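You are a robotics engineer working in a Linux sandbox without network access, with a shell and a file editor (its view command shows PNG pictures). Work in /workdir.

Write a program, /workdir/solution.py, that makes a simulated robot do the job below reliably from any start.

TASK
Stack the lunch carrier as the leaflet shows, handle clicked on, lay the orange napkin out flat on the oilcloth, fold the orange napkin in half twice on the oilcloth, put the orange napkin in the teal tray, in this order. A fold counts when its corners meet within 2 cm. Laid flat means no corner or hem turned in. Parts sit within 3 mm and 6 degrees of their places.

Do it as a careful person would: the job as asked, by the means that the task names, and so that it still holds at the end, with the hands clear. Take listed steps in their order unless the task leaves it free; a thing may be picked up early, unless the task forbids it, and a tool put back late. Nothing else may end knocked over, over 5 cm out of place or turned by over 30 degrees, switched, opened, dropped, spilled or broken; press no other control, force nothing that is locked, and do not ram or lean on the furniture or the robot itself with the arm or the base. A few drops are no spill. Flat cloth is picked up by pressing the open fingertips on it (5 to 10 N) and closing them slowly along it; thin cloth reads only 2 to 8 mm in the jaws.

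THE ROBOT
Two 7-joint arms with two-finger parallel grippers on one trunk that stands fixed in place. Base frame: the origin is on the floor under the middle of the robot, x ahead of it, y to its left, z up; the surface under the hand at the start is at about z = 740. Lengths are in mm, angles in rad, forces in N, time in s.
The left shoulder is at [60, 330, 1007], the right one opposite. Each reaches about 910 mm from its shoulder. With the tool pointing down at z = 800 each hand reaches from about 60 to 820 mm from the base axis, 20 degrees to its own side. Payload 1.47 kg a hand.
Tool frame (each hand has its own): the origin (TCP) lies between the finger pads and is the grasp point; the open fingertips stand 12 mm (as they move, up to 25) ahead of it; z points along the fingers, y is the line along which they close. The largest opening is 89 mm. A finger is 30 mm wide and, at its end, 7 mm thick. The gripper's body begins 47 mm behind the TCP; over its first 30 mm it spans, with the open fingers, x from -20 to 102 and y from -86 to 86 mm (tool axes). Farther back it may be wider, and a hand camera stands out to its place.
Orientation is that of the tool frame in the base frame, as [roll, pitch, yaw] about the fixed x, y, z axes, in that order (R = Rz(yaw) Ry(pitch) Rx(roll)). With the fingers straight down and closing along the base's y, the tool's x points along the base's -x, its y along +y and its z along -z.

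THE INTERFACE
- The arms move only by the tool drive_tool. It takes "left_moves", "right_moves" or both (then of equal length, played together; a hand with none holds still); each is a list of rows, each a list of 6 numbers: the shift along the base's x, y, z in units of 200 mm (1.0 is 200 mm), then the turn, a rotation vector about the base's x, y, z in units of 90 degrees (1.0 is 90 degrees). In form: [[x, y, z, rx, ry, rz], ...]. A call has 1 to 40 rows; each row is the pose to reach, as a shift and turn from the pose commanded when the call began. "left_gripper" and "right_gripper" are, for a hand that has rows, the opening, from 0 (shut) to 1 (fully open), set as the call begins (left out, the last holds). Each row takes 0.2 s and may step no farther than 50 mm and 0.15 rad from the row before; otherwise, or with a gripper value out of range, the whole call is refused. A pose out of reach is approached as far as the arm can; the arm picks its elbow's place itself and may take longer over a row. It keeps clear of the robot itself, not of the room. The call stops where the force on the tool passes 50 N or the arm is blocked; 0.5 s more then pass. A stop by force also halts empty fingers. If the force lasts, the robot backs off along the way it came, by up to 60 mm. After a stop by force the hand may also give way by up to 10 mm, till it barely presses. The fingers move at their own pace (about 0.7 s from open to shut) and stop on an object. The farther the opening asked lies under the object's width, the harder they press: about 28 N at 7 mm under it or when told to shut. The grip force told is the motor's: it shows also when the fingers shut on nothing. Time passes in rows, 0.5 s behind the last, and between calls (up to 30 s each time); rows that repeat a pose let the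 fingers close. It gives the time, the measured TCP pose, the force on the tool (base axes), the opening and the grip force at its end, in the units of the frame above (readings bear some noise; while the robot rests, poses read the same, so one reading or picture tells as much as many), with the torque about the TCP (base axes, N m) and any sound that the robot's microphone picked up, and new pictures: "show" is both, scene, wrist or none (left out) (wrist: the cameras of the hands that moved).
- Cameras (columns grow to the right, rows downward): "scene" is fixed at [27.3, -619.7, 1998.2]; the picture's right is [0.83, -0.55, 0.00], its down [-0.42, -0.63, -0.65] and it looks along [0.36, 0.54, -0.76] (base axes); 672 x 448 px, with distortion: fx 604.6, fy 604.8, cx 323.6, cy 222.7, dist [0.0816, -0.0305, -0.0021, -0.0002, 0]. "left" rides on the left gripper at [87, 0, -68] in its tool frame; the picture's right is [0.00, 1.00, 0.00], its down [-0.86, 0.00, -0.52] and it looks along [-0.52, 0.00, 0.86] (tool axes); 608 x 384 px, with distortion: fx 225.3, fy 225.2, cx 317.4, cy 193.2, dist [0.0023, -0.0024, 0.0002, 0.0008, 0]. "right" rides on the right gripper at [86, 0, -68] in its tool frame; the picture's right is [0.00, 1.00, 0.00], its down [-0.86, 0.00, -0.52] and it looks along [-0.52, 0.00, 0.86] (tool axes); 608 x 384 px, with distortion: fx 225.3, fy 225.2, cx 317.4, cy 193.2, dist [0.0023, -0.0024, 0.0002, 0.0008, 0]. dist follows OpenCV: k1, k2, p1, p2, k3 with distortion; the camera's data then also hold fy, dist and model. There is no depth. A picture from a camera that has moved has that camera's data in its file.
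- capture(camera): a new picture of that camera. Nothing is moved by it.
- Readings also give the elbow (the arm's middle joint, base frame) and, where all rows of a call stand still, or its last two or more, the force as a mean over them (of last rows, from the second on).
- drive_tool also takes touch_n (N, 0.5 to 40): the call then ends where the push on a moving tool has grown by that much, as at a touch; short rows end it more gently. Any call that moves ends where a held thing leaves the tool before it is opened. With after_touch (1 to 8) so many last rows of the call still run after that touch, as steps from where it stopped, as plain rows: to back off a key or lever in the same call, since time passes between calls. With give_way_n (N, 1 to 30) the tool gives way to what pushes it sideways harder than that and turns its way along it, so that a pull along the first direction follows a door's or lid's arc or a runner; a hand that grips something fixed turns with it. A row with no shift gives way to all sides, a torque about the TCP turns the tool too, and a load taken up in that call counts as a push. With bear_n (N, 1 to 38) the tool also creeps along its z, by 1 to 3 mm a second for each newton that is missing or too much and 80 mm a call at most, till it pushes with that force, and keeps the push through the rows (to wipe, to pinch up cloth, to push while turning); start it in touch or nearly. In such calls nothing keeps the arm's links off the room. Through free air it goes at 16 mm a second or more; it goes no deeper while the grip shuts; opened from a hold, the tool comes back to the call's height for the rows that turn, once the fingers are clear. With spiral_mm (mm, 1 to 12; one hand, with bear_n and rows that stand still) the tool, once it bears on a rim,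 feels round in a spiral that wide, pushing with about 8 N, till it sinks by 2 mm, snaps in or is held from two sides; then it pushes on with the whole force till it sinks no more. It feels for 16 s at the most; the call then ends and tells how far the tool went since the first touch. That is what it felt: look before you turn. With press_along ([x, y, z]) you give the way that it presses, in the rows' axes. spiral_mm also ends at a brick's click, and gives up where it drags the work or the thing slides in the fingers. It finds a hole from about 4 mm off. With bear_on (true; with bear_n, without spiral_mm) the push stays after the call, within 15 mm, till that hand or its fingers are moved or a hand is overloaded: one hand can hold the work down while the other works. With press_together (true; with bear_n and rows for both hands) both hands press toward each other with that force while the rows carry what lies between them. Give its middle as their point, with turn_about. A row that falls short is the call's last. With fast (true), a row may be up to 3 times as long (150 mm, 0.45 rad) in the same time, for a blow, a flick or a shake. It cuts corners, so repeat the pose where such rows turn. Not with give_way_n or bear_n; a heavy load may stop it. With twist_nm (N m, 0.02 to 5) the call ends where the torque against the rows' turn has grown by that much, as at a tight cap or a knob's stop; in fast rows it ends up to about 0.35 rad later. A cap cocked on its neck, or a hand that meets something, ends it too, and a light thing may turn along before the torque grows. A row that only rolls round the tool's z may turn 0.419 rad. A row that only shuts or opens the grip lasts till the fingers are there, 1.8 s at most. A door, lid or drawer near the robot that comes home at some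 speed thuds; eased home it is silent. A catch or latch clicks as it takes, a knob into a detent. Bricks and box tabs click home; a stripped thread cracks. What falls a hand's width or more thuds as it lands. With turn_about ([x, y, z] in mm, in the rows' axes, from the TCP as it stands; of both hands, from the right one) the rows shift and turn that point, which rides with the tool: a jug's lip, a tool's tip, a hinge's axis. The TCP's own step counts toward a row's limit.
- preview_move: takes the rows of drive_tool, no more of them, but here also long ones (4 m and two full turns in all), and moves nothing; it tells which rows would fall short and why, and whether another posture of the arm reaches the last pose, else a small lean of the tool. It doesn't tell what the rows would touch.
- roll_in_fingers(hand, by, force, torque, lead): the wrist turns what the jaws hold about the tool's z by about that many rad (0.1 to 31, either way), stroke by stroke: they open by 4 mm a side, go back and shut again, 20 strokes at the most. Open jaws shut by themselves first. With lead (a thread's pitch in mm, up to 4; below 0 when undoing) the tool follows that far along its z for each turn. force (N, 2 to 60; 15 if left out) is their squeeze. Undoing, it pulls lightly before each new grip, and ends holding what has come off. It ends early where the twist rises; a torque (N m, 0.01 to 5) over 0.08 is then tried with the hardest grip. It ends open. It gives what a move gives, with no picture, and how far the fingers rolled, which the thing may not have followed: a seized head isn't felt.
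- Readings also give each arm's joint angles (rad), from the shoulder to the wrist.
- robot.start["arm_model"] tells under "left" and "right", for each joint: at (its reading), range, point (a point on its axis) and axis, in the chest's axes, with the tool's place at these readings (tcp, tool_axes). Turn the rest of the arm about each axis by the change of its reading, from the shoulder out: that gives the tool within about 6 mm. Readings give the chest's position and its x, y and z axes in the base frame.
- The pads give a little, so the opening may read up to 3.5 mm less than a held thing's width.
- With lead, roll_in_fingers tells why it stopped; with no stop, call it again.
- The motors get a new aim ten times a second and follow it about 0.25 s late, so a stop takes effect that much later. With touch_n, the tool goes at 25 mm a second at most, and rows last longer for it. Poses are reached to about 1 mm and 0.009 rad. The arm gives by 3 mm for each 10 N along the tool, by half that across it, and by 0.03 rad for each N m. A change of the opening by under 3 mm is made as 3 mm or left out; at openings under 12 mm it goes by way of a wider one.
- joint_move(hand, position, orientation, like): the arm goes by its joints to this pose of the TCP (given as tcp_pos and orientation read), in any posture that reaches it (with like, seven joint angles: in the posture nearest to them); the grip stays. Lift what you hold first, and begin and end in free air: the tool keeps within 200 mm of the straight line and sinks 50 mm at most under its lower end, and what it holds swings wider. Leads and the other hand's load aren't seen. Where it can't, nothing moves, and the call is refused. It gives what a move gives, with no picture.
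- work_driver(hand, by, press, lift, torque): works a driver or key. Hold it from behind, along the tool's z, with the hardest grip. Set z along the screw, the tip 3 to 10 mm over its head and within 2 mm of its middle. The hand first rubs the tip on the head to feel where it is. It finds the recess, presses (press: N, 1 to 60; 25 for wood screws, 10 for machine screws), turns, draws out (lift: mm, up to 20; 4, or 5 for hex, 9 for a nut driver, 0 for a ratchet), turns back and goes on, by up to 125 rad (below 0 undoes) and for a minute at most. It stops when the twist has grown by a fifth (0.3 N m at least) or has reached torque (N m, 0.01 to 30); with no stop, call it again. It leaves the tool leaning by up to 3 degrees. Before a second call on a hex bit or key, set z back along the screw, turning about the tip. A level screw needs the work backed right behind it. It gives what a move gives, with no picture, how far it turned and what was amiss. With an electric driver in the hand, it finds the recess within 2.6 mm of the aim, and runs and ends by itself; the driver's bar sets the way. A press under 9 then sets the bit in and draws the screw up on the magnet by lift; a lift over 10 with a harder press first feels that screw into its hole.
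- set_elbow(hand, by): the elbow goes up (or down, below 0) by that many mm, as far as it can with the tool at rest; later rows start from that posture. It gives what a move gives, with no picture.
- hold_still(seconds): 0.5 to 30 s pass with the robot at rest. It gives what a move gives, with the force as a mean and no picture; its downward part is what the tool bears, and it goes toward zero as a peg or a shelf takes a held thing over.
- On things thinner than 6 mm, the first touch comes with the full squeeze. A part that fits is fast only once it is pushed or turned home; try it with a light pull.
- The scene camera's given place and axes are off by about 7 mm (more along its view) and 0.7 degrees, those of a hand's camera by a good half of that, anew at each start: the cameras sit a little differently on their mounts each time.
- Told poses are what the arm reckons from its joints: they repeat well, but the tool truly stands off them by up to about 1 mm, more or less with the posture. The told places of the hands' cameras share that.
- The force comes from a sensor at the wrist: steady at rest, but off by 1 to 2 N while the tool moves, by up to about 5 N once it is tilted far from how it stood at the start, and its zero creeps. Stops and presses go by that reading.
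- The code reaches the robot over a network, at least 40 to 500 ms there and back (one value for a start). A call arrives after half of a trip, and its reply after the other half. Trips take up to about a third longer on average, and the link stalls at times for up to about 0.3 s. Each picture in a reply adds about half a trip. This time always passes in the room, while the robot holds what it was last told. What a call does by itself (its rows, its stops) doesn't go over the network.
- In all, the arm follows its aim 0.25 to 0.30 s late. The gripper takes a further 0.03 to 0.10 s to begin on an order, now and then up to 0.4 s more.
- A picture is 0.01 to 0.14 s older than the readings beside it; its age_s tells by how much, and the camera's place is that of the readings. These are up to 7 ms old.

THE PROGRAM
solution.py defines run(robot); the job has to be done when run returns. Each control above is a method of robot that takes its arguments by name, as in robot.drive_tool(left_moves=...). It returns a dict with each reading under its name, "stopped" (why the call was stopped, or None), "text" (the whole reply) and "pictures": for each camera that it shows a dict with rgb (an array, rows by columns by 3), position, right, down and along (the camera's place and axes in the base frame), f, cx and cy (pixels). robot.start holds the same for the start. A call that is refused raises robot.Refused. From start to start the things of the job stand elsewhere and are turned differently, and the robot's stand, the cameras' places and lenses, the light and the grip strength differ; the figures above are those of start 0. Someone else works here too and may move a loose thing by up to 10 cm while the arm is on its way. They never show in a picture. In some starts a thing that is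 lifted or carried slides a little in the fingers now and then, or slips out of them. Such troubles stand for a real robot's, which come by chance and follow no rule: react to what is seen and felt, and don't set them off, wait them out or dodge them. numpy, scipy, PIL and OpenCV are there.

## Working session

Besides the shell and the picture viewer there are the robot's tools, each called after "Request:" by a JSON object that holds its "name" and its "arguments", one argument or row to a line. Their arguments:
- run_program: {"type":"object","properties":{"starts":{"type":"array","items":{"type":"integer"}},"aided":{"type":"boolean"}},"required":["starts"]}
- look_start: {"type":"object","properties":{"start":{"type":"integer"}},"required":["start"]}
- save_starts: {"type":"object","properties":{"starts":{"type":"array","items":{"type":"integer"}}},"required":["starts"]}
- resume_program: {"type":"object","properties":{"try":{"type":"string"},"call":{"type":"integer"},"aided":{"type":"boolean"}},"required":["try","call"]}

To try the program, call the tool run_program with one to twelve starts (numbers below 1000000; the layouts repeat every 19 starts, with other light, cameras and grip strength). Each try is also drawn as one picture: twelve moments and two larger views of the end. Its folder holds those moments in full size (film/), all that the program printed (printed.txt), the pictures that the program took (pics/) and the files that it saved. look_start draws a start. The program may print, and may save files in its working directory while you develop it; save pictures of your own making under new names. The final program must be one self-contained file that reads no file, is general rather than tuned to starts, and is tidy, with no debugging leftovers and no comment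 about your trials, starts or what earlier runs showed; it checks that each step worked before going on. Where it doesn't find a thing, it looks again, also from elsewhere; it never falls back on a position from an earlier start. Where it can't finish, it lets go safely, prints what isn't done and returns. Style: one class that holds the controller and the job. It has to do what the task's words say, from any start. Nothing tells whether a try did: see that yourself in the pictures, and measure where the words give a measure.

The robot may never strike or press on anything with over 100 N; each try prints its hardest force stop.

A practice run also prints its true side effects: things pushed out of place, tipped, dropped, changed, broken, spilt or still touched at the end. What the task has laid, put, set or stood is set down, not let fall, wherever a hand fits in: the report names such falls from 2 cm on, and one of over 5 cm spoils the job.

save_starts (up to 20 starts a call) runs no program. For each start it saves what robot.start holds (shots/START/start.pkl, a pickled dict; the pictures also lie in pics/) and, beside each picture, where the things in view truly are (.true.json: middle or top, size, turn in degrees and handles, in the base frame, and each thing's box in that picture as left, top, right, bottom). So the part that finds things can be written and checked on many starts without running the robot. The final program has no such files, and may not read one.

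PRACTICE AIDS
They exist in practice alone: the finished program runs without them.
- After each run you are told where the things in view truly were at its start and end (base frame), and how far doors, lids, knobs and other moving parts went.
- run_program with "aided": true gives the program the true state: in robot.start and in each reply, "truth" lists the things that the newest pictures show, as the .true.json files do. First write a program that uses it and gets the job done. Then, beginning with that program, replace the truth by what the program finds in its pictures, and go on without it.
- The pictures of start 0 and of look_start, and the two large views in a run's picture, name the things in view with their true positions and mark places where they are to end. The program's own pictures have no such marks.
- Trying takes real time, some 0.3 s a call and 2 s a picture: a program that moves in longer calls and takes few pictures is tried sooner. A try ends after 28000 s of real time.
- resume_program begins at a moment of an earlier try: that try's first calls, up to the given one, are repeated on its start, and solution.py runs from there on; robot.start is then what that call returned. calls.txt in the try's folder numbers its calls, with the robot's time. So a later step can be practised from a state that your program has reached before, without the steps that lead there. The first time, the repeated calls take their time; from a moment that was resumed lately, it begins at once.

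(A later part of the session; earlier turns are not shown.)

Request:
{"name": "run_program", "arguments": {
  "starts": [50,51,52,55,66,70,63,59],
  "aided": true
}}

```text
start 50: the program ran to its end; ended at 232 s after 126 calls; force stops 0; side effects: none; picture: runs/077_start50/film.png
truly, at the start (base frame, mm): lunch carrier middle [551.0, 23.0, 835.0], turned 91.0 degrees; red lunch pot middle [391.0, 30.0, 767.0], turned -99.0 degrees; yellow lunch pot middle [702.0, 20.0, 767.0], turned -90.0 degrees; carrier lid middle [470.0, -132.0, 754.0], turned -90.0 degrees; lunch spoon middle [699.0, -185.0, 746.0], turned 99.0 degrees; carrier handle middle [621.0, -107.0, 749.0], turned -9.0 degrees; orange napkin middle [457.0, 603.0, 759.0], its own corners [[503.0, 614.0, 741.0], [500.0, 485.0, 741.0], [505.0, 627.0, 769.0], [373.0, 722.0, 754.0]], 21% lying open; oilcloth top [540.0, 320.0, 740.0], turned -90.0 degrees; lunch tray top [690.0, 640.0, 744.0], turned -90.0 degrees; red stave middle [568.0, -267.0, 814.0], turned -90.0 degrees; blue stave middle [614.0, -267.0, 814.0], turned -90.0 degrees; white stave middle [660.0, -267.0, 814.0], turned -90.0 degrees; blue stave middle [568.0, -345.0, 814.0], turned -90.0 degrees; white stave middle [614.0, -345.0, 814.0], turned -90.0 degrees; leaflet middle [907.0, -93.0, 873.0], turned -91.0 degrees; red stave middle [660.0, -345.0, 814.0], turned -90.0 degrees
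truly, at the end (base frame, mm): lunch carrier middle [550.0, 23.0, 835.0], turned 91.0 degrees; red lunch pot middle [533.0, 22.0, 815.0], turned -90.0 degrees; yellow lunch pot middle [532.0, 23.0, 863.0], turned -89.0 degrees; carrier lid middle [532.0, 24.0, 898.0], turned 20.0 degrees; lunch spoon middle [699.0, -185.0, 746.0], turned 99.0 degrees; carrier handle middle [533.0, 22.0, 932.0], turned 91.0 degrees; orange napkin middle [457.0, 603.0, 759.0], its own corners [[503.0, 614.0, 741.0], [500.0, 485.0, 741.0], [505.0, 627.0, 769.0], [373.0, 722.0, 754.0]], 21% lying open; oilcloth top [540.0, 320.0, 740.0], turned -90.0 degrees; lunch tray top [690.0, 640.0, 744.0], turned -90.0 degrees; white stave middle [568.0, -423.0, 814.0], turned -90.0 degrees; blue stave middle [568.0, -345.0, 814.0], turned -90.0 degrees; red stave middle [614.0, -423.0, 814.0], turned -90.0 degrees; tension hoop middle [444.0, -333.0, 748.0], turned -60.0 degrees; drum base middle [544.0, -595.0, 840.0], turned -90.0 degrees; white stave middle [614.0, -345.0, 814.0], turned -90.0 degrees; blue stave middle [660.0, -423.0, 814.0], turned -90.0 degrees
gauge r chg [ 2.8 -0.5 -0. ] [0.  0.  0.2] err [ 0.8  0.2 -0. ] yaw -0.2 sup ['0.91']
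lower 8.0
Not done: stacking the carrier and laying out, folding and putting away the napkin, as stop; clicked True.

start 51: the program ran to its end; ended at 195 s after 129 calls; force stops 0; side effects: none; picture: runs/077_start51/film.png
truly, at the start (base frame, mm): lunch carrier middle [549.0, 4.0, 835.0], turned -94.0 degrees; red lunch pot middle [385.0, -23.0, 767.0], turned -93.0 degrees; yellow lunch pot middle [701.0, -44.0, 767.0], turned -90.0 degrees; carrier lid middle [470.0, -182.0, 754.0], turned -90.0 degrees; lunch spoon middle [637.0, -213.0, 746.0], turned 90.0 degrees; carrier handle middle [658.0, -164.0, 749.0], turned -175.0 degrees; orange napkin middle [442.0, 609.0, 764.0], its own corners [[485.0, 614.0, 740.0], [445.0, 507.0, 741.0], [464.0, 603.0, 799.0], [395.0, 708.0, 743.0]], 19% lying open; oilcloth top [540.0, 270.0, 740.0], turned -90.0 degrees; lunch tray top [690.0, 590.0, 744.0], turned -90.0 degrees; teal tray middle [690.0, 590.0, 755.0], turned -90.0 degrees; red stave middle [568.0, -317.0, 814.0], turned -90.0 degrees; blue stave middle [614.0, -317.0, 814.0], turned -90.0 degrees
truly, at the end (base frame, mm): lunch carrier middle [549.0, 4.0, 835.0], turned -94.0 degrees; yellow lunch pot middle [566.0, 3.0, 863.0], turned -95.0 degrees; carrier lid middle [566.0, 3.0, 898.0], turned 15.0 degrees; lunch spoon middle [637.0, -213.0, 746.0], turned 90.0 degrees; carrier handle middle [566.0, 3.0, 932.0], turned 86.0 degrees; orange napkin middle [442.0, 609.0, 764.0], its own corners [[485.0, 614.0, 740.0], [445.0, 507.0, 741.0], [464.0, 603.0, 799.0], [395.0, 708.0, 743.0]], 19% lying open; oilcloth top [540.0, 270.0, 740.0], turned -90.0 degrees; lunch tray top [690.0, 590.0, 744.0], turned -90.0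 degrees; white stave middle [568.0, -473.0, 814.0], turned -90.0 degrees; blue stave middle [568.0, -395.0, 814.0], turned -90.0 degrees; red stave middle [614.0, -473.0, 814.0], turned -90.0 degrees; tension hoop middle [444.0, -383.0, 748.0], turned -60.0 degrees; white stave middle [614.0, -395.0, 814.0], turned -90.0 degrees; red stave middle [568.0, -317.0, 814.0], turned -90.0 degrees; blue stave middle [660.0, -473.0, 814.0], turned -90.0 degrees; blue stave middle [614.0, -317.0, 814.0], turned -90.0 degrees
gauge r chg [ 2.   0.3 -0. ] [-0.   0.  -0.1] err [ 0.8 -0.1  1. ] yaw -0.4 sup ['0.93']
lower 0.8
Not done: stacking the carrier and laying out, folding and putting away the napkin, as stop; clicked True.

start 52: the program ran to its end; ended at 241 s after 132 calls; force stops 0; side effects: none; picture: runs/077_start52/film.png
truly, at the start (base frame, mm): lunch carrier middle [544.0, 36.0, 835.0], turned -88.0 degrees; red lunch pot middle [371.0, 106.0, 767.0], turned 73.0 degrees; yellow lunch pot middle [700.0, 39.0, 767.0], turned -86.0 degrees; carrier lid middle [470.0, -132.0, 754.0], turned -90.0 degrees; lunch spoon middle [683.0, -166.0, 746.0], turned 89.0 degrees; carrier handle middle [619.0, -109.0, 749.0], turned -4.0 degrees; orange napkin middle [479.0, 633.0, 758.0], its own corners [[508.0, 616.0, 741.0], [455.0, 499.0, 741.0], [506.0, 565.0, 757.0], [466.0, 785.0, 742.0]], 24% lying open; oilcloth top [540.0, 320.0, 740.0], turned -90.0 degrees; lunch tray top [690.0, 640.0, 744.0], turned -90.0 degrees; red stave middle [568.0, -267.0, 814.0], turned -90.0 degrees; blue stave middle [614.0, -267.0, 814.0], turned -90.0 degrees; white stave middle [660.0, -267.0, 814.0], turned -90.0 degrees
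truly, at the end (base frame, mm): lunch carrier middle [546.0, 36.0, 835.0], turned -89.0 degrees; red lunch pot middle [564.0, 36.0, 815.0], turned 91.0 degrees; yellow lunch pot middle [564.0, 36.0, 863.0], turned -89.0 degrees; carrier lid middle [564.0, 38.0, 898.0], turned 21.0 degrees; lunch spoon middle [683.0, -166.0, 746.0], turned 89.0 degrees; carrier handle middle [563.0, 36.0, 932.0], turned 91.0 degrees; orange napkin middle [479.0, 633.0, 758.0], its own corners [[508.0, 616.0, 741.0], [455.0, 499.0, 741.0], [506.0, 565.0, 757.0], [466.0, 785.0, 742.0]], 24% lying open; oilcloth top [540.0, 320.0, 740.0], turned -90.0 degrees; lunch tray top [690.0, 640.0, 744.0], turned -90.0 degrees; white stave middle [568.0, -423.0, 814.0], turned -90.0 degrees; blue stave middle [568.0, -345.0, 814.0], turned -90.0 degrees; red stave middle [614.0, -423.0, 814.0], turned -90.0 degrees; tension hoop middle [444.0, -334.0, 748.0], turned -60.0 degrees; drum base middle [544.0, -595.0, 840.0], turned -90.0 degrees; white stave middle [614.0, -345.0, 814.0], turned -90.0 degrees; blue stave middle [660.0, -423.0, 814.0], turned -90.0 degrees
gauge r chg [ 1.3 -1.1  0. ] [ 0.   0.  -0.3] err [ 1.8 -1.6 -1.1] yaw 0.0 sup ['0.92']
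lower -0.8
Not done: stacking the carrier and laying out, folding and putting away the napkin, as stop; clicked True.

start 55: the program ran to its end; ended at 416 s after 197 calls; force stops 1, the hardest at 61 N; side effects: none; picture: runs/077_start55/film.png
truly, at the start (base frame, mm): lunch carrier middle [548.0, -30.0, 835.0], turned -90.0 degrees; red lunch pot middle [389.0, -2.0, 767.0], turned -97.0 degrees; yellow lunch pot middle [697.0, -9.0, 767.0], turned -89.0 degrees; carrier lid middle [470.0, -182.0, 754.0], turned -90.0 degrees; lunch spoon middle [637.0, -213.0, 746.0], turned 90.0 degrees; carrier handle middle [630.0, -146.0, 749.0], turned 175.0 degrees; orange napkin middle [490.0, 612.0, 763.0], its own corners [[542.0, 596.0, 745.0], [504.0, 505.0, 741.0], [467.0, 588.0, 794.0], [411.0, 747.0, 754.0]], 25% lying open; oilcloth top [540.0, 270.0, 740.0], turned -90.0 degrees; lunch tray top [690.0, 590.0, 744.0], turned -90.0 degrees; red stave middle [568.0, -317.0, 814.0], turned -90.0 degrees; blue stave middle [614.0, -317.0, 814.0], turned -90.0 degrees; white stave middle [660.0, -317.0, 814.0], turned -90.0 degrees; teal tray middle [690.0, 590.0, 755.0], turned -90.0 degrees
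truly, at the end (base frame, mm): lunch carrier middle [538.0, -8.0, 835.0], turned -100.0 degrees; red lunch pot middle [554.0, -12.0, 815.0], turned -100.0 degrees; yellow lunch pot middle [555.0, -11.0, 863.0], turned -100.0 degrees; carrier lid middle [555.0, -12.0, 898.0], turned -170.0 degrees; lunch spoon middle [637.0, -213.0, 746.0], turned 90.0 degrees; carrier handle middle [555.0, -11.0, 932.0], turned 80.0 degrees; orange napkin middle [490.0, 612.0, 763.0], its own corners [[542.0, 596.0, 745.0], [504.0, 505.0, 741.0], [467.0, 588.0, 794.0], [411.0, 747.0, 754.0]], 25% lying open; oilcloth top [540.0, 270.0, 740.0], turned -90.0 degrees; lunch tray top [690.0, 590.0, 744.0], turned -90.0 degrees; white stave middle [568.0, -473.0, 814.0], turned -90.0 degrees; blue stave middle [568.0, -395.0, 814.0], turned -90.0 degrees; red stave middle [614.0, -473.0, 814.0], turned -90.0 degrees; tension hoop middle [444.0, -383.0, 748.0], turned -60.0 degrees; white stave middle [614.0, -395.0, 814.0], turned -90.0 degrees; red stave middle [568.0, -317.0, 814.0], turned -90.0 degrees; blue stave middle [660.0, -473.0, 814.0], turned -90.0 degrees
gauge r chg [ 0.8  0.1 -0. ] [-0.  -0.   0.1] err [-0.4 -0.1  0.5] yaw 0.1 sup ['0.94']
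lower -0.2
Trouble the handle isn't where it was seen
Trouble the handle doesn't click
Trouble the handle doesn't click
Trouble the handle doesn't click
Trouble the handle doesn't click
Not done: stacking the carrier and laying out, folding and putting away the napkin, as the handle isn't clicked on.

start 66: the program ran to its end; ended at 203 s after 128 calls; force stops 0; side effects: none; picture: runs/077_start66/film.png
truly, at the start (base frame, mm): lunch carrier middle [548.0, 49.0, 835.0], turned -85.0 degrees; red lunch pot middle [372.0, 70.0, 767.0], turned -89.0 degrees; yellow lunch pot middle [702.0, 20.0, 767.0], turned -90.0 degrees; carrier lid middle [461.0, -113.0, 754.0], turned -85.0 degrees; lunch spoon middle [637.0, -163.0, 746.0], turned 90.0 degrees; carrier handle middle [638.0, -110.0, 749.0], turned 2.0 degrees; orange napkin middle [473.0, 607.0, 763.0], its own corners [[509.0, 612.0, 741.0], [501.0, 501.0, 741.0], [527.0, 526.0, 750.0], [441.0, 727.0, 741.0]], 20% lying open; oilcloth top [540.0, 320.0, 740.0], turned -90.0 degrees; lunch tray top [690.0, 640.0, 744.0], turned -90.0 degrees; white stave middle [568.0, -423.0, 814.0], turned -90.0 degrees; blue stave middle [568.0, -345.0, 814.0], turned -90.0 degrees; red stave middle [614.0, -423.0, 814.0], turned -90.0 degrees; white stave middle [614.0, -345.0, 814.0], turned -90.0 degrees; tension hoop middle [444.0, -334.0, 748.0], turned -60.0 degrees; red stave middle [568.0, -267.0, 814.0], turned -90.0 degrees; blue stave middle [660.0, -423.0, 814.0], turned -90.0 degrees
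truly, at the end (base frame, mm): lunch carrier middle [548.0, 49.0, 835.0], turned -85.0 degrees; red lunch pot middle [564.0, 51.0, 815.0], turned -85.0 degrees; yellow lunch pot middle [565.0, 50.0, 863.0], turned -85.0 degrees; carrier lid middle [565.0, 51.0, 898.0], turned 29.0 degrees; lunch spoon middle [637.0, -163.0, 746.0], turned 90.0 degrees; carrier handle middle [565.0, 50.0, 932.0], turned 95.0 degrees; orange napkin middle [473.0, 607.0, 763.0], its own corners [[509.0, 612.0, 741.0], [501.0, 501.0, 741.0], [527.0, 526.0, 750.0], [441.0, 727.0, 741.0]], 20% lying open; oilcloth top [540.0, 320.0, 740.0], turned -90.0 degrees; lunch tray top [690.0, 640.0, 744.0], turned -90.0 degrees; white stave middle [568.0, -423.0, 814.0], turned -90.0 degrees; blue stave middle [568.0, -345.0, 814.0], turned -90.0 degrees; red stave middle [614.0, -423.0, 814.0], turned -90.0 degrees; tension hoop middle [444.0, -334.0, 748.0], turned -60.0 degrees; drum base middle [544.0, -595.0, 840.0], turned -90.0 degrees; white stave middle [614.0, -345.0, 814.0], turned -90.0 degrees; blue stave middle [660.0, -423.0, 814.0], turned -90.0 degrees
gauge r chg [-0.2 -1.  -0. ] [ 0.   0.  -0.5] err [ 0.9 -0.5 -0.2] yaw -0.8 sup ['0.91']
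lower -1.1
Not done: stacking the carrier and laying out, folding and putting away the napkin, as stop; clicked True.

start 70: the program ran to its end; ended at 244 s after 135 calls; force stops 0; side effects: none; picture: runs/077_start70/film.png
truly, at the start (base frame, mm): lunch carrier middle [549.0, 4.0, 835.0], turned -94.0 degrees; red lunch pot middle [385.0, -23.0, 767.0], turned -93.0 degrees; yellow lunch pot middle [701.0, -44.0, 767.0], turned -90.0 degrees; carrier lid middle [470.0, -182.0, 754.0], turned -90.0 degrees; lunch spoon middle [637.0, -213.0, 746.0], turned 90.0 degrees; carrier handle middle [658.0, -164.0, 749.0], turned -175.0 degrees; orange napkin middle [442.0, 609.0, 764.0], its own corners [[485.0, 614.0, 740.0], [445.0, 507.0, 741.0], [464.0, 603.0, 799.0], [395.0, 708.0, 743.0]], 19% lying open; oilcloth top [540.0, 270.0, 740.0], turned -90.0 degrees; lunch tray top [690.0, 590.0, 744.0], turned -90.0 degrees; white stave middle [568.0, -473.0, 814.0], turned -90.0 degrees; blue stave middle [568.0, -395.0, 814.0], turned -90.0 degrees; red stave middle [614.0, -473.0, 814.0], turned -90.0 degrees; white stave middle [614.0, -395.0, 814.0], turned -90.0 degrees; red stave middle [568.0, -317.0, 814.0], turned -90.0 degrees; tension hoop middle [444.0, -383.0, 748.0], turned -60.0 degrees; blue stave middle [614.0, -317.0, 814.0], turned -90.0 degrees
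truly, at the end (base frame, mm): lunch carrier middle [547.0, 0.0, 835.0], turned -93.0 degrees; red lunch pot middle [564.0, -1.0, 815.0], turned -93.0 degrees; yellow lunch pot middle [565.0, -1.0, 863.0], turned -93.0 degrees; carrier lid middle [565.0, -1.0, 898.0], turned 17.0 degrees; lunch spoon middle [637.0, -213.0, 746.0], turned 90.0 degrees; carrier handle middle [564.0, -1.0, 932.0], turned 87.0 degrees; orange napkin middle [442.0, 609.0, 764.0], its own corners [[485.0, 614.0, 740.0], [445.0, 507.0, 741.0], [464.0, 603.0, 799.0], [395.0, 708.0, 743.0]], 19% lying open; oilcloth top [540.0, 270.0, 740.0], turned -90.0 degrees; lunch tray top [690.0, 590.0, 744.0], turned -90.0 degrees; white stave middle [568.0, -473.0, 814.0], turned -90.0 degrees; blue stave middle [568.0, -395.0, 814.0], turned -90.0 degrees; red stave middle [614.0, -473.0, 814.0], turned -90.0 degrees; tension hoop middle [444.0, -383.0, 748.0], turned -60.0 degrees; white stave middle [614.0, -395.0, 814.0], turned -90.0 degrees; red stave middle [568.0, -317.0, 814.0], turned -90.0 degrees; blue stave middle [660.0, -473.0, 814.0], turned -90.0 degrees
gauge r chg [ 0.4  1.3 -0. ] [-0.  -0.   0.1] err [ 1.  -0.1 -0.5] yaw 0.1 sup ['0.91']
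lower -0.8
Not done: stacking the carrier and laying out, folding and putting away the napkin, as stop; clicked True.

start 63: the program ran to its end; ended at 203 s after 141 calls; force stops 0; side effects: none; picture: runs/077_start63/film.png
truly, at the start (base frame, mm): lunch carrier middle [548.0, -13.0, 835.0], turned -88.0 degrees; red lunch pot middle [391.0, -13.0, 767.0], turned -91.0 degrees; yellow lunch pot middle [700.0, -22.0, 767.0], turned -85.0 degrees; carrier lid middle [385.0, -178.0, 754.0], turned -93.0 degrees; lunch spoon middle [677.0, -214.0, 746.0], turned 94.0 degrees; carrier handle middle [663.0, -146.0, 755.0], turned 8.0 degrees; orange napkin middle [472.0, 577.0, 762.0], its own corners [[507.0, 579.0, 741.0], [477.0, 460.0, 741.0], [522.0, 566.0, 766.0], [403.0, 708.0, 754.0]], 20% lying open; oilcloth top [540.0, 270.0, 740.0], turned -90.0 degrees; lunch tray top [690.0, 590.0, 744.0], turned -90.0 degrees; teal tray middle [690.0, 590.0, 755.0], turned -90.0 degrees; red stave middle [568.0, -317.0, 814.0], turned -90.0 degrees; blue stave middle [614.0, -317.0, 814.0], turned -90.0 degrees
truly, at the end (base frame, mm): lunch carrier middle [548.0, -12.0, 835.0], turned -88.0 degrees; red lunch pot middle [564.0, -11.0, 815.0], turned -88.0 degrees; yellow lunch pot middle [564.0, -10.0, 863.0], turned -88.0 degrees; carrier lid middle [566.0, -11.0, 898.0], turned -160.0 degrees; lunch spoon middle [677.0, -215.0, 746.0], turned 94.0 degrees; carrier handle middle [565.0, -12.0, 932.0], turned 92.0 degrees; orange napkin middle [472.0, 577.0, 762.0], its own corners [[507.0, 579.0, 741.0], [477.0, 460.0, 741.0], [522.0, 566.0, 766.0], [403.0, 708.0, 754.0]], 20% lying open; oilcloth top [540.0, 270.0, 740.0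], turned -90.0 degrees; lunch tray top [690.0, 590.0, 744.0], turned -90.0 degrees; white stave middle [568.0, -473.0, 814.0], turned -90.0 degrees; blue stave middle [568.0, -395.0, 814.0], turned -90.0 degrees; tension hoop middle [444.0, -384.0, 748.0], turned -60.0 degrees; white stave middle [614.0, -395.0, 814.0], turned -90.0 degrees; red stave middle [568.0, -317.0, 814.0], turned -90.0 degrees; blue stave middle [614.0, -317.0, 814.0], turned -90.0 degrees; red stave middle [660.0, -395.0, 814.0], turned -90.0 degrees
lean
lean
lower -0.5
lower 8.5
Not done: stacking the carrier and laying out, folding and putting away the napkin, as stop; clicked True.

start 59: the program ran to its end; ended at 264 s after 173 calls; force stops 1, the hardest at 50 N; side effects: none; picture: runs/077_start59/film.png
truly, at the start (base frame, mm): lunch carrier middle [544.0, 35.0, 835.0], turned -94.0 degrees; red lunch pot middle [380.0, 101.0, 767.0], turned -84.0 degrees; yellow lunch pot middle [699.0, 38.0, 767.0], turned -87.0 degrees; carrier lid middle [480.0, -123.0, 754.0], turned -91.0 degrees; lunch spoon middle [637.0, -163.0, 746.0], turned 90.0 degrees; carrier handle middle [698.0, -118.0, 755.0], turned 1.0 degrees; orange napkin middle [401.0, 645.0, 765.0], its own corners [[435.0, 631.0, 740.0], [373.0, 534.0, 741.0], [441.0, 580.0, 765.0], [362.0, 763.0, 744.0]], 18% lying open; oilcloth top [540.0, 320.0, 740.0], turned -90.0 degrees; lunch tray top [690.0, 640.0, 744.0], turned -90.0 degrees; white stave middle [568.0, -423.0, 814.0], turned -90.0 degrees; blue stave middle [568.0, -345.0, 814.0], turned -90.0 degrees; red stave middle [614.0, -423.0, 814.0], turned -90.0 degrees; white stave middle [614.0, -345.0, 814.0], turned -90.0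 degrees; red stave middle [568.0, -267.0, 814.0], turned -90.0 degrees; tension hoop middle [444.0, -333.0, 748.0], turned -60.0 degrees; blue stave middle [660.0, -423.0, 814.0], turned -90.0 degrees
truly, at the end (base frame, mm): lunch carrier middle [544.0, 36.0, 835.0], turned -94.0 degrees; red lunch pot middle [560.0, 36.0, 815.0], turned -94.0 degrees; yellow lunch pot middle [561.0, 36.0, 863.0], turned -94.0 degrees; carrier lid middle [561.0, 36.0, 898.0], turned 15.0 degrees; lunch spoon middle [637.0, -170.0, 746.0], turned 97.0 degrees; carrier handle middle [561.0, 35.0, 932.0], turned -94.0 degrees; orange napkin middle [401.0, 645.0, 765.0], its own corners [[435.0, 631.0, 740.0], [373.0, 534.0, 741.0], [441.0, 580.0, 765.0], [362.0, 763.0, 744.0]], 18% lying open; oilcloth top [540.0, 320.0, 740.0], turned -90.0 degrees; lunch tray top [690.0, 640.0, 744.0], turned -90.0 degrees; white stave middle [568.0, -423.0, 814.0], turned -90.0 degrees; blue stave middle [568.0, -345.0, 814.0], turned -90.0 degrees; red stave middle [614.0, -423.0, 814.0], turned -90.0 degrees; tension hoop middle [444.0, -333.0, 748.0], turned -60.0 degrees; drum base middle [544.0, -595.0, 840.0], turned -90.0 degrees; white stave middle [614.0, -345.0, 814.0], turned -90.0 degrees; blue stave middle [660.0, -423.0, 814.0], turned -90.0 degrees
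lean
lean
lower 10.7
Trouble the right arm was stopped: stopped in row 1 (right hand): the force on the tool passed its limit at 50 N (the readings are from after the stop); the commanded pose is now the measured one
lower 2.0
gauge r chg [ 3. -0. -0.] [-0.   0.  -0.4] err [-1.   0.7  0.4] yaw 0.5 sup ['0.93']
lower 0.2
Not done: stacking the carrier and laying out, folding and putting away the napkin, as stop; clicked True.
```

```bash
cd /workdir; ./lg 077_start55 222 300 | cut -c1-230; echo; ./lg 077_start59 145 175 | cut -c1-200
```

```text
[224] look_at/travel r 26 [523.4 -31.2 1039.4] F [0. -0.1 -0.3] gap 0.0
[224] LOOK 026 right glance/<genexpr>/look_at
[224] spot carrier True [564.7 -30.7 740. ] 89.4 [-0. -0. 1.]
[227] look_at/travel r 3 [524.4 -30.4 1039.8] F [0.1 0.2 0.3] gap 0.0
[227] LOOK 027 right glance/<genexpr>/look_at
[227] spot carrier True [564.5 -30.8 740.1] 89.4 [-0. -0. 1.]
[227] preview False right hand would fall short: row 7, 8, 9, 10, 11, 12, 13, 14, 15, 16, 17, 18, 19, 20 (row 7: joint 6 at its end (1 is at the shoulder); short by 2.0 mm and 0.052 rad; another postu
[227] preview False right hand would fall short: row 6, 7, 8, 9, 10, 11, 12, 13, 14, 15, 16 (row 6: joint 6 at its end (1 is at the shoulder); short by 5.0 mm and 0.105 rad; another posture of the arm
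[233] click_handle/travel r 20 [536.1 -31.1 1027.2] F [0. -0.1 0. ] gap 0.0
[233] text: right hand out of reach, approached as far as the arm can: row 14 (row 14: joint 6 at its end (1 is at the shoulder); short by 3.0 mm and 0.122 rad)
[235] click_handle/travel r 22 [536. -32.6 1024.5] F [0.1 0.1 -0.1] gap 0.0
[235] text: right hand out of reach, approached as far as the arm can: row 3 (row 3: joint 6 at its end (1 is at the shoulder); short by 3.0 mm and 0.122 rad)
[237] rearrange right [0.6 1. 0.2 0.4 2.9 -1.6 -0.7] [0.1 0.8 0.9 1. 2.5 -1.2 -0.5]
[239] attempt/click_handle r 21 [581. -72.6 974.7] F [-0.6 -0.1 1.9] gap 0.0 {'touch_n': 5} STOP the force on the tool changed by as much as was asked; the
[239] text: stops so far: 1, the hardest at 61 N
[242] click_handle/set_gap r 12 [579.2 -71.7 973.2] F [-4.5 -2.8 35.1] gap 1.1 {'bear_n': 36, 'press_along': [0, 0, -1]}
[242] text: stops so far: 1, the hardest at 61 N
[246] attempt/click_handle r 21 [572. -53.4 963.4] F [0.1 -0.2 -0.1] gap 0.0
[246] text: right hand out of reach, approached as far as the arm can: row 13 (row 13: joint 6 at its end (1 is at the shoulder); short by 3.0 mm and 0.122 rad) | stops so far: 1, the hardest at 61 N
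[248] attempt/click_handle r 3 [568.9 -51.9 964.8] F [0.6 -0.1 0. ] gap 0.0
[248] text: right hand out of reach, approached as far as the arm can: row 2 (row 2: joint 6 at its end (1 is at the shoulder); short by 2.0 mm and 0.052 rad) | stops so far: 1, the hardest at 61 N
[248] preview False right hand would fall short: row 1, 2, 3, 4, 5, 6, 7, 8, 9, 10, 11, 12, 13 (row 1: joint 6 at its end (1 is at the shoulder); short by 30.0 mm and 0.0 rad; another posture of the a
[248] preview False right hand would fall short: row 1, 2, 3, 4, 5, 6, 7, 8, 9, 10, 11, 12, 13, 14, 15, 16, 17, 18, 19, 20, 21, 22 (row 1: joint 6 at its end (1 is at the shoulder); short by 30.0 mm a
[251] click_handle/travel r 15 [566.2 -52.6 974.9] F [0.2 0.2 0. ] gap 0.0
[251] text: right hand out of reach, approached as far as the arm can: row 1 (row 1: joint 6 at its end (1 is at the shoulder); short by 30.0 mm and 0.0 rad) | stops so far: 1, the hardest at 61 N
[256] rearrange right [0.3 1.1 0.9 0.5 2.3 -1.6 1.1] [-0.1 0.4 0.6 1.6 -0.2 1.3 -0.9]
[258] attempt/click_handle r 4 [563.6 -75.9 966.9] F [0.1 0. 0. ] gap 0.0 {'touch_n': 5}
[258] text: stops so far: 1, the hardest at 61 N
[258] TROUBLE the handle isn't where it was seen
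[263] look_at/travel r 18 [524.7 -31. 1040.4] F [0.3 -0.1 0. ] gap 0.0
[263] text: stops so far: 1, the hardest at 61 N
[263] LOOK 028 right glance/<genexpr>/look_at
[263] spot carrier True [552.5 -14.8 740.1] 79.2 [-0. -0. 1.]
[269] click_handle/travel r 17 [552.7 -14.8 986.3] F [-0.2 -0.3 -0.1] gap 0.0
[269] text: stops so far: 1, the hardest at 61 N
[271] attempt/click_handle r 4 [552.7 -14.8 971.7] F [-0.3 0. 0.6] gap 0.0 {'touch_n': 5} STOP the force on the tool changed by as much as was asked; the
[271] text: stops so far: 1, the hardest at 61 N
[274] click_handle/set_gap r 12 [553.5 -13.4 971.6] F [-8.6 -7.2 36. ] gap 0.0 {'bear_n': 36, 'press_along': [0, 0, -1]}
[274] text: stops so far: 1, the hardest at 61 N
[276] attempt/click_handle r 2 [551.5 -16.5 975.8] F [0.1 0. 0.4] gap 0.0
[276] text: stops so far: 1, the hardest at 61 N
[278] click_handle/travel r 5 [543.6 -58.9 986.8] F [-0.1 -0.1 0.1] gap 0.0
[278] text: stops so far: 1, the hardest at 61 N
[280] attempt/click_handle r 4 [543.6 -58.3 971.7] F [-0.7 0. 0.7] gap 0.0 {'touch_n': 5} STOP the force on the tool changed by as much as was asked; the
[280] text: stops so far: 1, the hardest at 61 N
[284] click_handle/set_gap r 12 [544.9 -58.3 971.2] F [-11.1 -9.3 35.4] gap 0.0 {'bear_n': 36, 'press_along': [0, 0, -1]}
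[284] text: stops so far: 1, the hardest at 61 N
[286] attempt/click_handle r 3 [543.1 -59.8 977.5] F [0. -0.1 -0.1] gap 0.0
[286] text: stops so far: 1, the hardest at 61 N
[288] click_handle/travel r 7 [561.1 29.7 986.7] F [-0.2 -0.1 0.2] gap 0.0
[288] text: stops so far: 1, the hardest at 61 N
[290] attempt/click_handle r 4 [561.4 29.6 971.5] F [-0.2 0.1 1.1] gap 0.0 {'touch_n': 5} STOP the force on the tool changed by as much as was asked; the
[290] text: stops so far: 1, the hardest at 61 N
[294] click_handle/set_gap r 12 [562.1 32.5 971.5] F [-4.7 -4.1 36. ] gap 0.0 {'bear_n': 36, 'press_along': [0, 0, -1]}
[294] text: stops so far: 1, the hardest at 61 N
[296] attempt/click_handle r 3 [559.4 26.6 973.3] F [0. 0.1 0.3] gap 0.0
[296] text: stops so far: 1, the hardest at 61 N
[296] TROUBLE the handle doesn't click

[146] put_handle/take r 6 [697.5 -133.7 800.1] F [-0.2 -0.2 0.1] gap 30.0
[148] put_handle/take r 2 [697.6 -121.6 773. ] F [0. -0.3 0.1] gap 30.0 {'touch_n': 6}
[149] take/set_gap r 2 [697.5 -121.6 773.2] F [-0.2 -0.4 0.4] gap 22.7
[150] put_handle/take r 2 [697. -121.9 788. ] F [-0.1 -0.3 -0.7] gap 22.7
[152] lower/lower r 8 [698.4 -161.4 793.5] F [-0.1 -0.3 -0.6] gap 22.7
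[154] lower/lower r 4 [698.5 -160.8 783.9] F [0. -0.4 -0.5] gap 22.4 {'touch_n': 4} STOP the force on the tool changed by as much as was asked; the
[155] let_go/set_gap r 2 [697.7 -161.1 784. ] F [-0.1 -0.2 -0.1] gap 30.0
[156] set_down/let_go r 3 [698.4 -185.6 838.6] F [-0.2 -0.3 -0.2] gap 30.0
[159] look_at/travel r 11 [659. -156.9 1040.7] F [0. 0. -0.4] gap 0.0
[159] LOOK 024 right glance/<genexpr>/look_at
[159] spot handle True [698.5 -147.8 749. ] 7.5 [-0.1 1. -0. ]
[162] take/travel r 10 [729.5 -122. 877.7] F [-0.3 -0.3 -0.3] gap 30.0
[162] LOOK 025 right attempt/put_handle/take
[162] track handle True [697.9 -147.6 748.9] 7.1 support 0.88 seen 64/80
[162] spot carrier False
[164] put_handle/take r 5 [729.4 -122.6 796.8] F [-0.1 -0.2 -0.4] gap 30.0
[166] put_handle/take r 2 [729.6 -121.9 767.4] F [0. -0.4 -0.1] gap 30.0 {'touch_n': 6}
[168] take/set_gap r 2 [729.6 -121.9 767.5] F [-0.1 -0.4 -0.1] gap 15.9
[169] put_handle/take r 2 [729.7 -121.9 782.6] F [0.1 -0.3 -0.5] gap 15.9
[171] line_up/travel r 36 [720. -125.1 766.2] F [0. 0.8 2.5] gap 15.9 STOP the force on the tool passed its limit at 50 N (the reading
[171] text: stops so far: 1, the hardest at 50 N
[171] TROUBLE the right arm was stopped: stopped in row 1 (right hand): the force on the tool passed its limit at 50 N (the readings are from after the stop); the commanded pose is now the measured on
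[175] put_back/travel r 16 [730.1 -123.3 826.8] F [0. -0.1 -0.5] gap 15.9
[175] text: stops so far: 1, the hardest at 50 N
```

```bash
cd /workdir && J=1 W=330 ./lg 077_start59 159 192 | grep -v "LOOK\|spot\|text: stops"; echo; J=1 W=330 ./lg 077_start55 188 240| grep -v "LOOK\|spot"; grep -n "" runs/077_start59/calls.txt | sed -n '100,112p' | cut -c1-260
```

```text
[159] look_at/travel r 11 [659. -156.9 1040.7] F [0. 0. -0.4] gap 0.0 j [-0.360 0.330 0.794 1.621 -0.424 0.988 0.553] q [-3.09, 0.005, -0.542]
[162] take/travel r 10 [729.5 -122. 877.7] F [-0.3 -0.3 -0.3] gap 30.0 j [0.063 1.072 0.614 0.763 -0.534 1.424 0.349] q [-3.132, -0.199, 0.007]
[162] track handle True [697.9 -147.6 748.9] 7.1 support 0.88 seen 64/80
[164] put_handle/take r 5 [729.4 -122.6 796.8] F [-0.1 -0.2 -0.4] gap 30.0 j [0.016 1.143 0.632 0.894 -0.597 1.257 0.400] q [-3.135, -0.188, 0.008]
[166] put_handle/take r 2 [729.6 -121.9 767.4] F [0. -0.4 -0.1] gap 30.0 {'touch_n': 6} j [0.019 1.182 0.613 0.904 -0.604 1.206 0.405] q [-3.135, -0.188, 0.008]
[168] take/set_gap r 2 [729.6 -121.9 767.5] F [-0.1 -0.4 -0.1] gap 15.9 j [0.019 1.182 0.614 0.902 -0.602 1.208 0.403] q [-3.133, -0.188, 0.008]
[169] put_handle/take r 2 [729.7 -121.9 782.6] F [0.1 -0.3 -0.5] gap 15.9 j [0.021 1.159 0.616 0.899 -0.593 1.230 0.400] q [-3.133, -0.188, 0.008]
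[171] line_up/travel r 36 [720. -125.1 766.2] F [0. 0.8 2.5] gap 15.9 STOP the force on the tool passed its limit at 50 N (the reading j [0.398 1.115 -0.211 0.901 0.213 1.197 0.098] q [3.13, 0.183, -0.084]
[171] TROUBLE the right arm was stopped: stopped in row 1 (right hand): the force on the tool passed its limit at 50 N (the readings are from after the stop); the commanded pose is now the measured one
[175] put_back/travel r 16 [730.1 -123.3 826.8] F [0. -0.1 -0.5] gap 15.9 j [0.382 1.028 -0.180 0.888 0.168 1.241 0.117] q [-3.133, -0.183, 0.008]
[176] lower/lower r 2 [729.9 -122.3 802.1] F [-0.1 -0.3 -0.6] gap 15.9 j [0.384 1.054 -0.175 0.915 0.169 1.189 0.115] q [-3.131, -0.183, 0.005]
[177] lower/lower r 4 [730.3 -123. 787. ] F [-0.3 -0.2 -0.6] gap 15.9 j [0.382 1.073 -0.171 0.920 0.169 1.162 0.113] q [-3.133, -0.183, 0.005]
[178] lower/settle r 2 [730.3 -123. 787.1] F [-0.3 -0.3 -0.6] gap 15.9 j [0.382 1.073 -0.171 0.920 0.169 1.162 0.113] q [-3.133, -0.183, 0.005]
[179] lower/settle r 2 [730.3 -123. 787.1] F [-0.1 -0.3 -0.7] gap 15.9 j [0.382 1.073 -0.171 0.920 0.169 1.162 0.113] q [-3.133, -0.183, 0.005]
[180] lower/settle r 2 [730.3 -123. 787. ] F [-0.3 -0.2 -0.6] gap 15.9 j [0.382 1.073 -0.171 0.920 0.169 1.162 0.113] q [-3.133, -0.183, 0.005]
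[182] lower/lower r 4 [730.3 -123. 769.5] F [-0.3 -0.2 -0.7] gap 15.9 {'touch_n': 4} STOP the force on the tool changed by as much as was asked; the j [0.380 1.100 -0.168 0.923 0.169 1.133 0.113] q [-3.133, -0.183, 0.008]
[183] let_go/set_gap r 2 [730.4 -123.1 769.6] F [-0.3 -0.2 -0.1] gap 30.0 j [0.380 1.100 -0.168 0.923 0.169 1.134 0.113] q [-3.133, -0.183, 0.008]
[185] set_down/let_go r 3 [730.7 -123.7 829.4] F [-0.1 -0.3 -0.6] gap 30.0 j [0.375 1.030 -0.169 0.876 0.157 1.250 0.122] q [-3.133, -0.183, 0.008]
[188] look_at/travel r 13 [520.8 35.9 1040.1] F [-0.1 0. -0.4] gap 0.0 j [0.876 0.173 -0.140 1.714 -0.248 1.009 0.850] q [-3.092, -0.0, -0.545]
[192] look_at/travel r 13 [540.8 71. 1040.3] F [-0.1 0. -0.3] gap 0.0 j [0.953 0.700 -0.253 0.878 -0.178 1.655 1.792] q [2.545, -1.471, 0.45]

[189] put_handle/take r 2 [663.7 -140.8 766.8] F [0.1 0.2 0. ] gap 30.0 {'touch_n': 6} j [0.354 0.794 -0.066 1.477 0.059 0.878 0.349] q [3.138, -0.122, -0.006]
[190] take/set_gap r 2 [663.7 -140.9 767. ] F [-0.1 -0.1 0.4] gap 16.0 j [0.354 0.794 -0.066 1.477 0.059 0.878 0.349] q [3.136, -0.122, -0.006]
[192] put_handle/take r 2 [663.5 -141. 782. ] F [-0.1 0. -0.3] gap 16.0 j [0.356 0.768 -0.068 1.477 0.058 0.904 0.351] q [3.138, -0.126, -0.006]
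[201] line_up/travel r 34 [546.5 -63.8 964.6] F [0.6 0.5 -1.5] gap 16.0 j [1.751 0.970 -0.946 2.391 0.972 -0.906 1.922] q [-1.221, 1.211, -1.206]
[206] gauge_handle/travel l 16 [519.8 -30.9 1109.9] F [0.1 0. 0.4] gap 0.0 j [0.316 0.216 0.496 1.464 -0.326 1.290 0.853] q [-3.104, -0.001, -0.461]
[206] gauge handle [0.8 0.1 -0. ] [-0. -0. 0.1] support 0.95
[211] park/travel l 14 [419.7 480. 1025.3] F [0.2 -0.4 0.6] gap 0.0 j [-0.141 -0.305 -0.223 2.176 -0.068 1.265 -0.337] q [3.14, -0.003, -0.0]
[211] track carrier True [563.6 -30.8 739.9] 89.5 support 0.77 seen 66/140
[212] lower/lower r 3 [544.8 -64. 958.6] F [0.4 0.4 -1.7] gap 16.0 j [1.761 0.998 -0.942 2.386 1.000 -0.894 1.930] q [-1.216, 1.217, -1.213]
[214] lower/lower r 3 [545.7 -63.7 940.5] F [1. 0.8 -0.2] gap 16.0 {'touch_n': 4} STOP the force on the tool changed by as much as was asked; the j [1.724 1.051 -0.895 2.360 1.023 -0.922 1.963] q [-1.204, 1.213, -1.212]
[216] let_go/set_gap r 2 [544.8 -64.3 940.6] F [0.2 0.8 -0.8] gap 30.0 j [1.728 1.042 -0.899 2.367 1.018 -0.916 1.958] q [-1.214, 1.215, -1.214]
[218] put_on/let_go r 3 [484.8 -63.5 940.8] F [0.2 0.3 -1.1] gap 30.0 j [1.890 0.979 -0.860 2.485 1.173 -0.949 1.899] q [-1.214, 1.215, -1.214]
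[224] look_at/travel r 26 [523.4 -31.2 1039.4] F [0. -0.1 -0.3] gap 0.0 j [0.621 0.625 0.113 0.951 2.847 -1.309 -2.396] q [-3.092, 0.002, -0.54]
[227] look_at/travel r 3 [524.4 -30.4 1039.8] F [0.1 0.2 0.3] gap 0.0 j [0.623 0.634 0.113 0.935 2.845 -1.316 -2.396] q [-3.093, 0.003, -0.541]
[227] preview False right hand would fall short: row 7, 8, 9, 10, 11, 12, 13, 14, 15, 16, 17, 18, 19, 20 (row 7: joint 6 at its end (1 is at the shoulder); short by 2.0 mm and 0.052 rad; another posture of the arm reaches the last pose)
[227] preview False right hand would fall short: row 6, 7, 8, 9, 10, 11, 12, 13, 14, 15, 16 (row 6: joint 6 at its end (1 is at the shoulder); short by 5.0 mm and 0.105 rad; another posture of the arm reaches the last pose)
[233] click_handle/travel r 20 [536.1 -31.1 1027.2] F [0. -0.1 0. ] gap 0.0 j [0.585 0.942 0.180 0.431 2.857 -1.581 -0.922] q [-2.088, 2.097, -0.239]
[233] text: right hand out of reach, approached as far as the arm can: row 14 (row 14: joint 6 at its end (1 is at the shoulder); short by 3.0 mm and 0.122 rad)
[235] click_handle/travel r 22 [536. -32.6 1024.5] F [0.1 0.1 -0.1] gap 0.0 j [0.583 0.955 0.182 0.419 2.854 -1.592 -0.689] q [-1.823, 2.324, -0.207]
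[235] text: right hand out of reach, approached as far as the arm can: row 3 (row 3: joint 6 at its end (1 is at the shoulder); short by 3.0 mm and 0.122 rad)
[237] rearrange right [0.6 1. 0.2 0.4 2.9 -1.6 -0.7] [0.1 0.8 0.9 1. 2.5 -1.2 -0.5]
[239] attempt/click_handle r 21 [581. -72.6 974.7] F [-0.6 -0.1 1.9] gap 0.0 {'touch_n': 5} STOP the force on the tool changed by as much as was asked; the j [0.108 0.815 0.826 1.000 2.491 -1.241 -0.410] q [-1.606, 2.348, -0.046]
[239] text: stops so far: 1, the hardest at 61 N
100:100 148.0 s drive_tool
101:101 149.2 s drive_tool
102:102 150.3 s drive_tool
103:103 152.5 s drive_tool
104:104 153.9 s drive_tool
105:105 155.1 s drive_tool
106:106 156.3 s drive_tool
107:107 156.4 s preview_move
108:108 159.2 s drive_tool
109:109 159.3 s capture
110:110 159.6 s preview_move
111:111 162.2 s drive_tool
112:112 162.3 s capture
```

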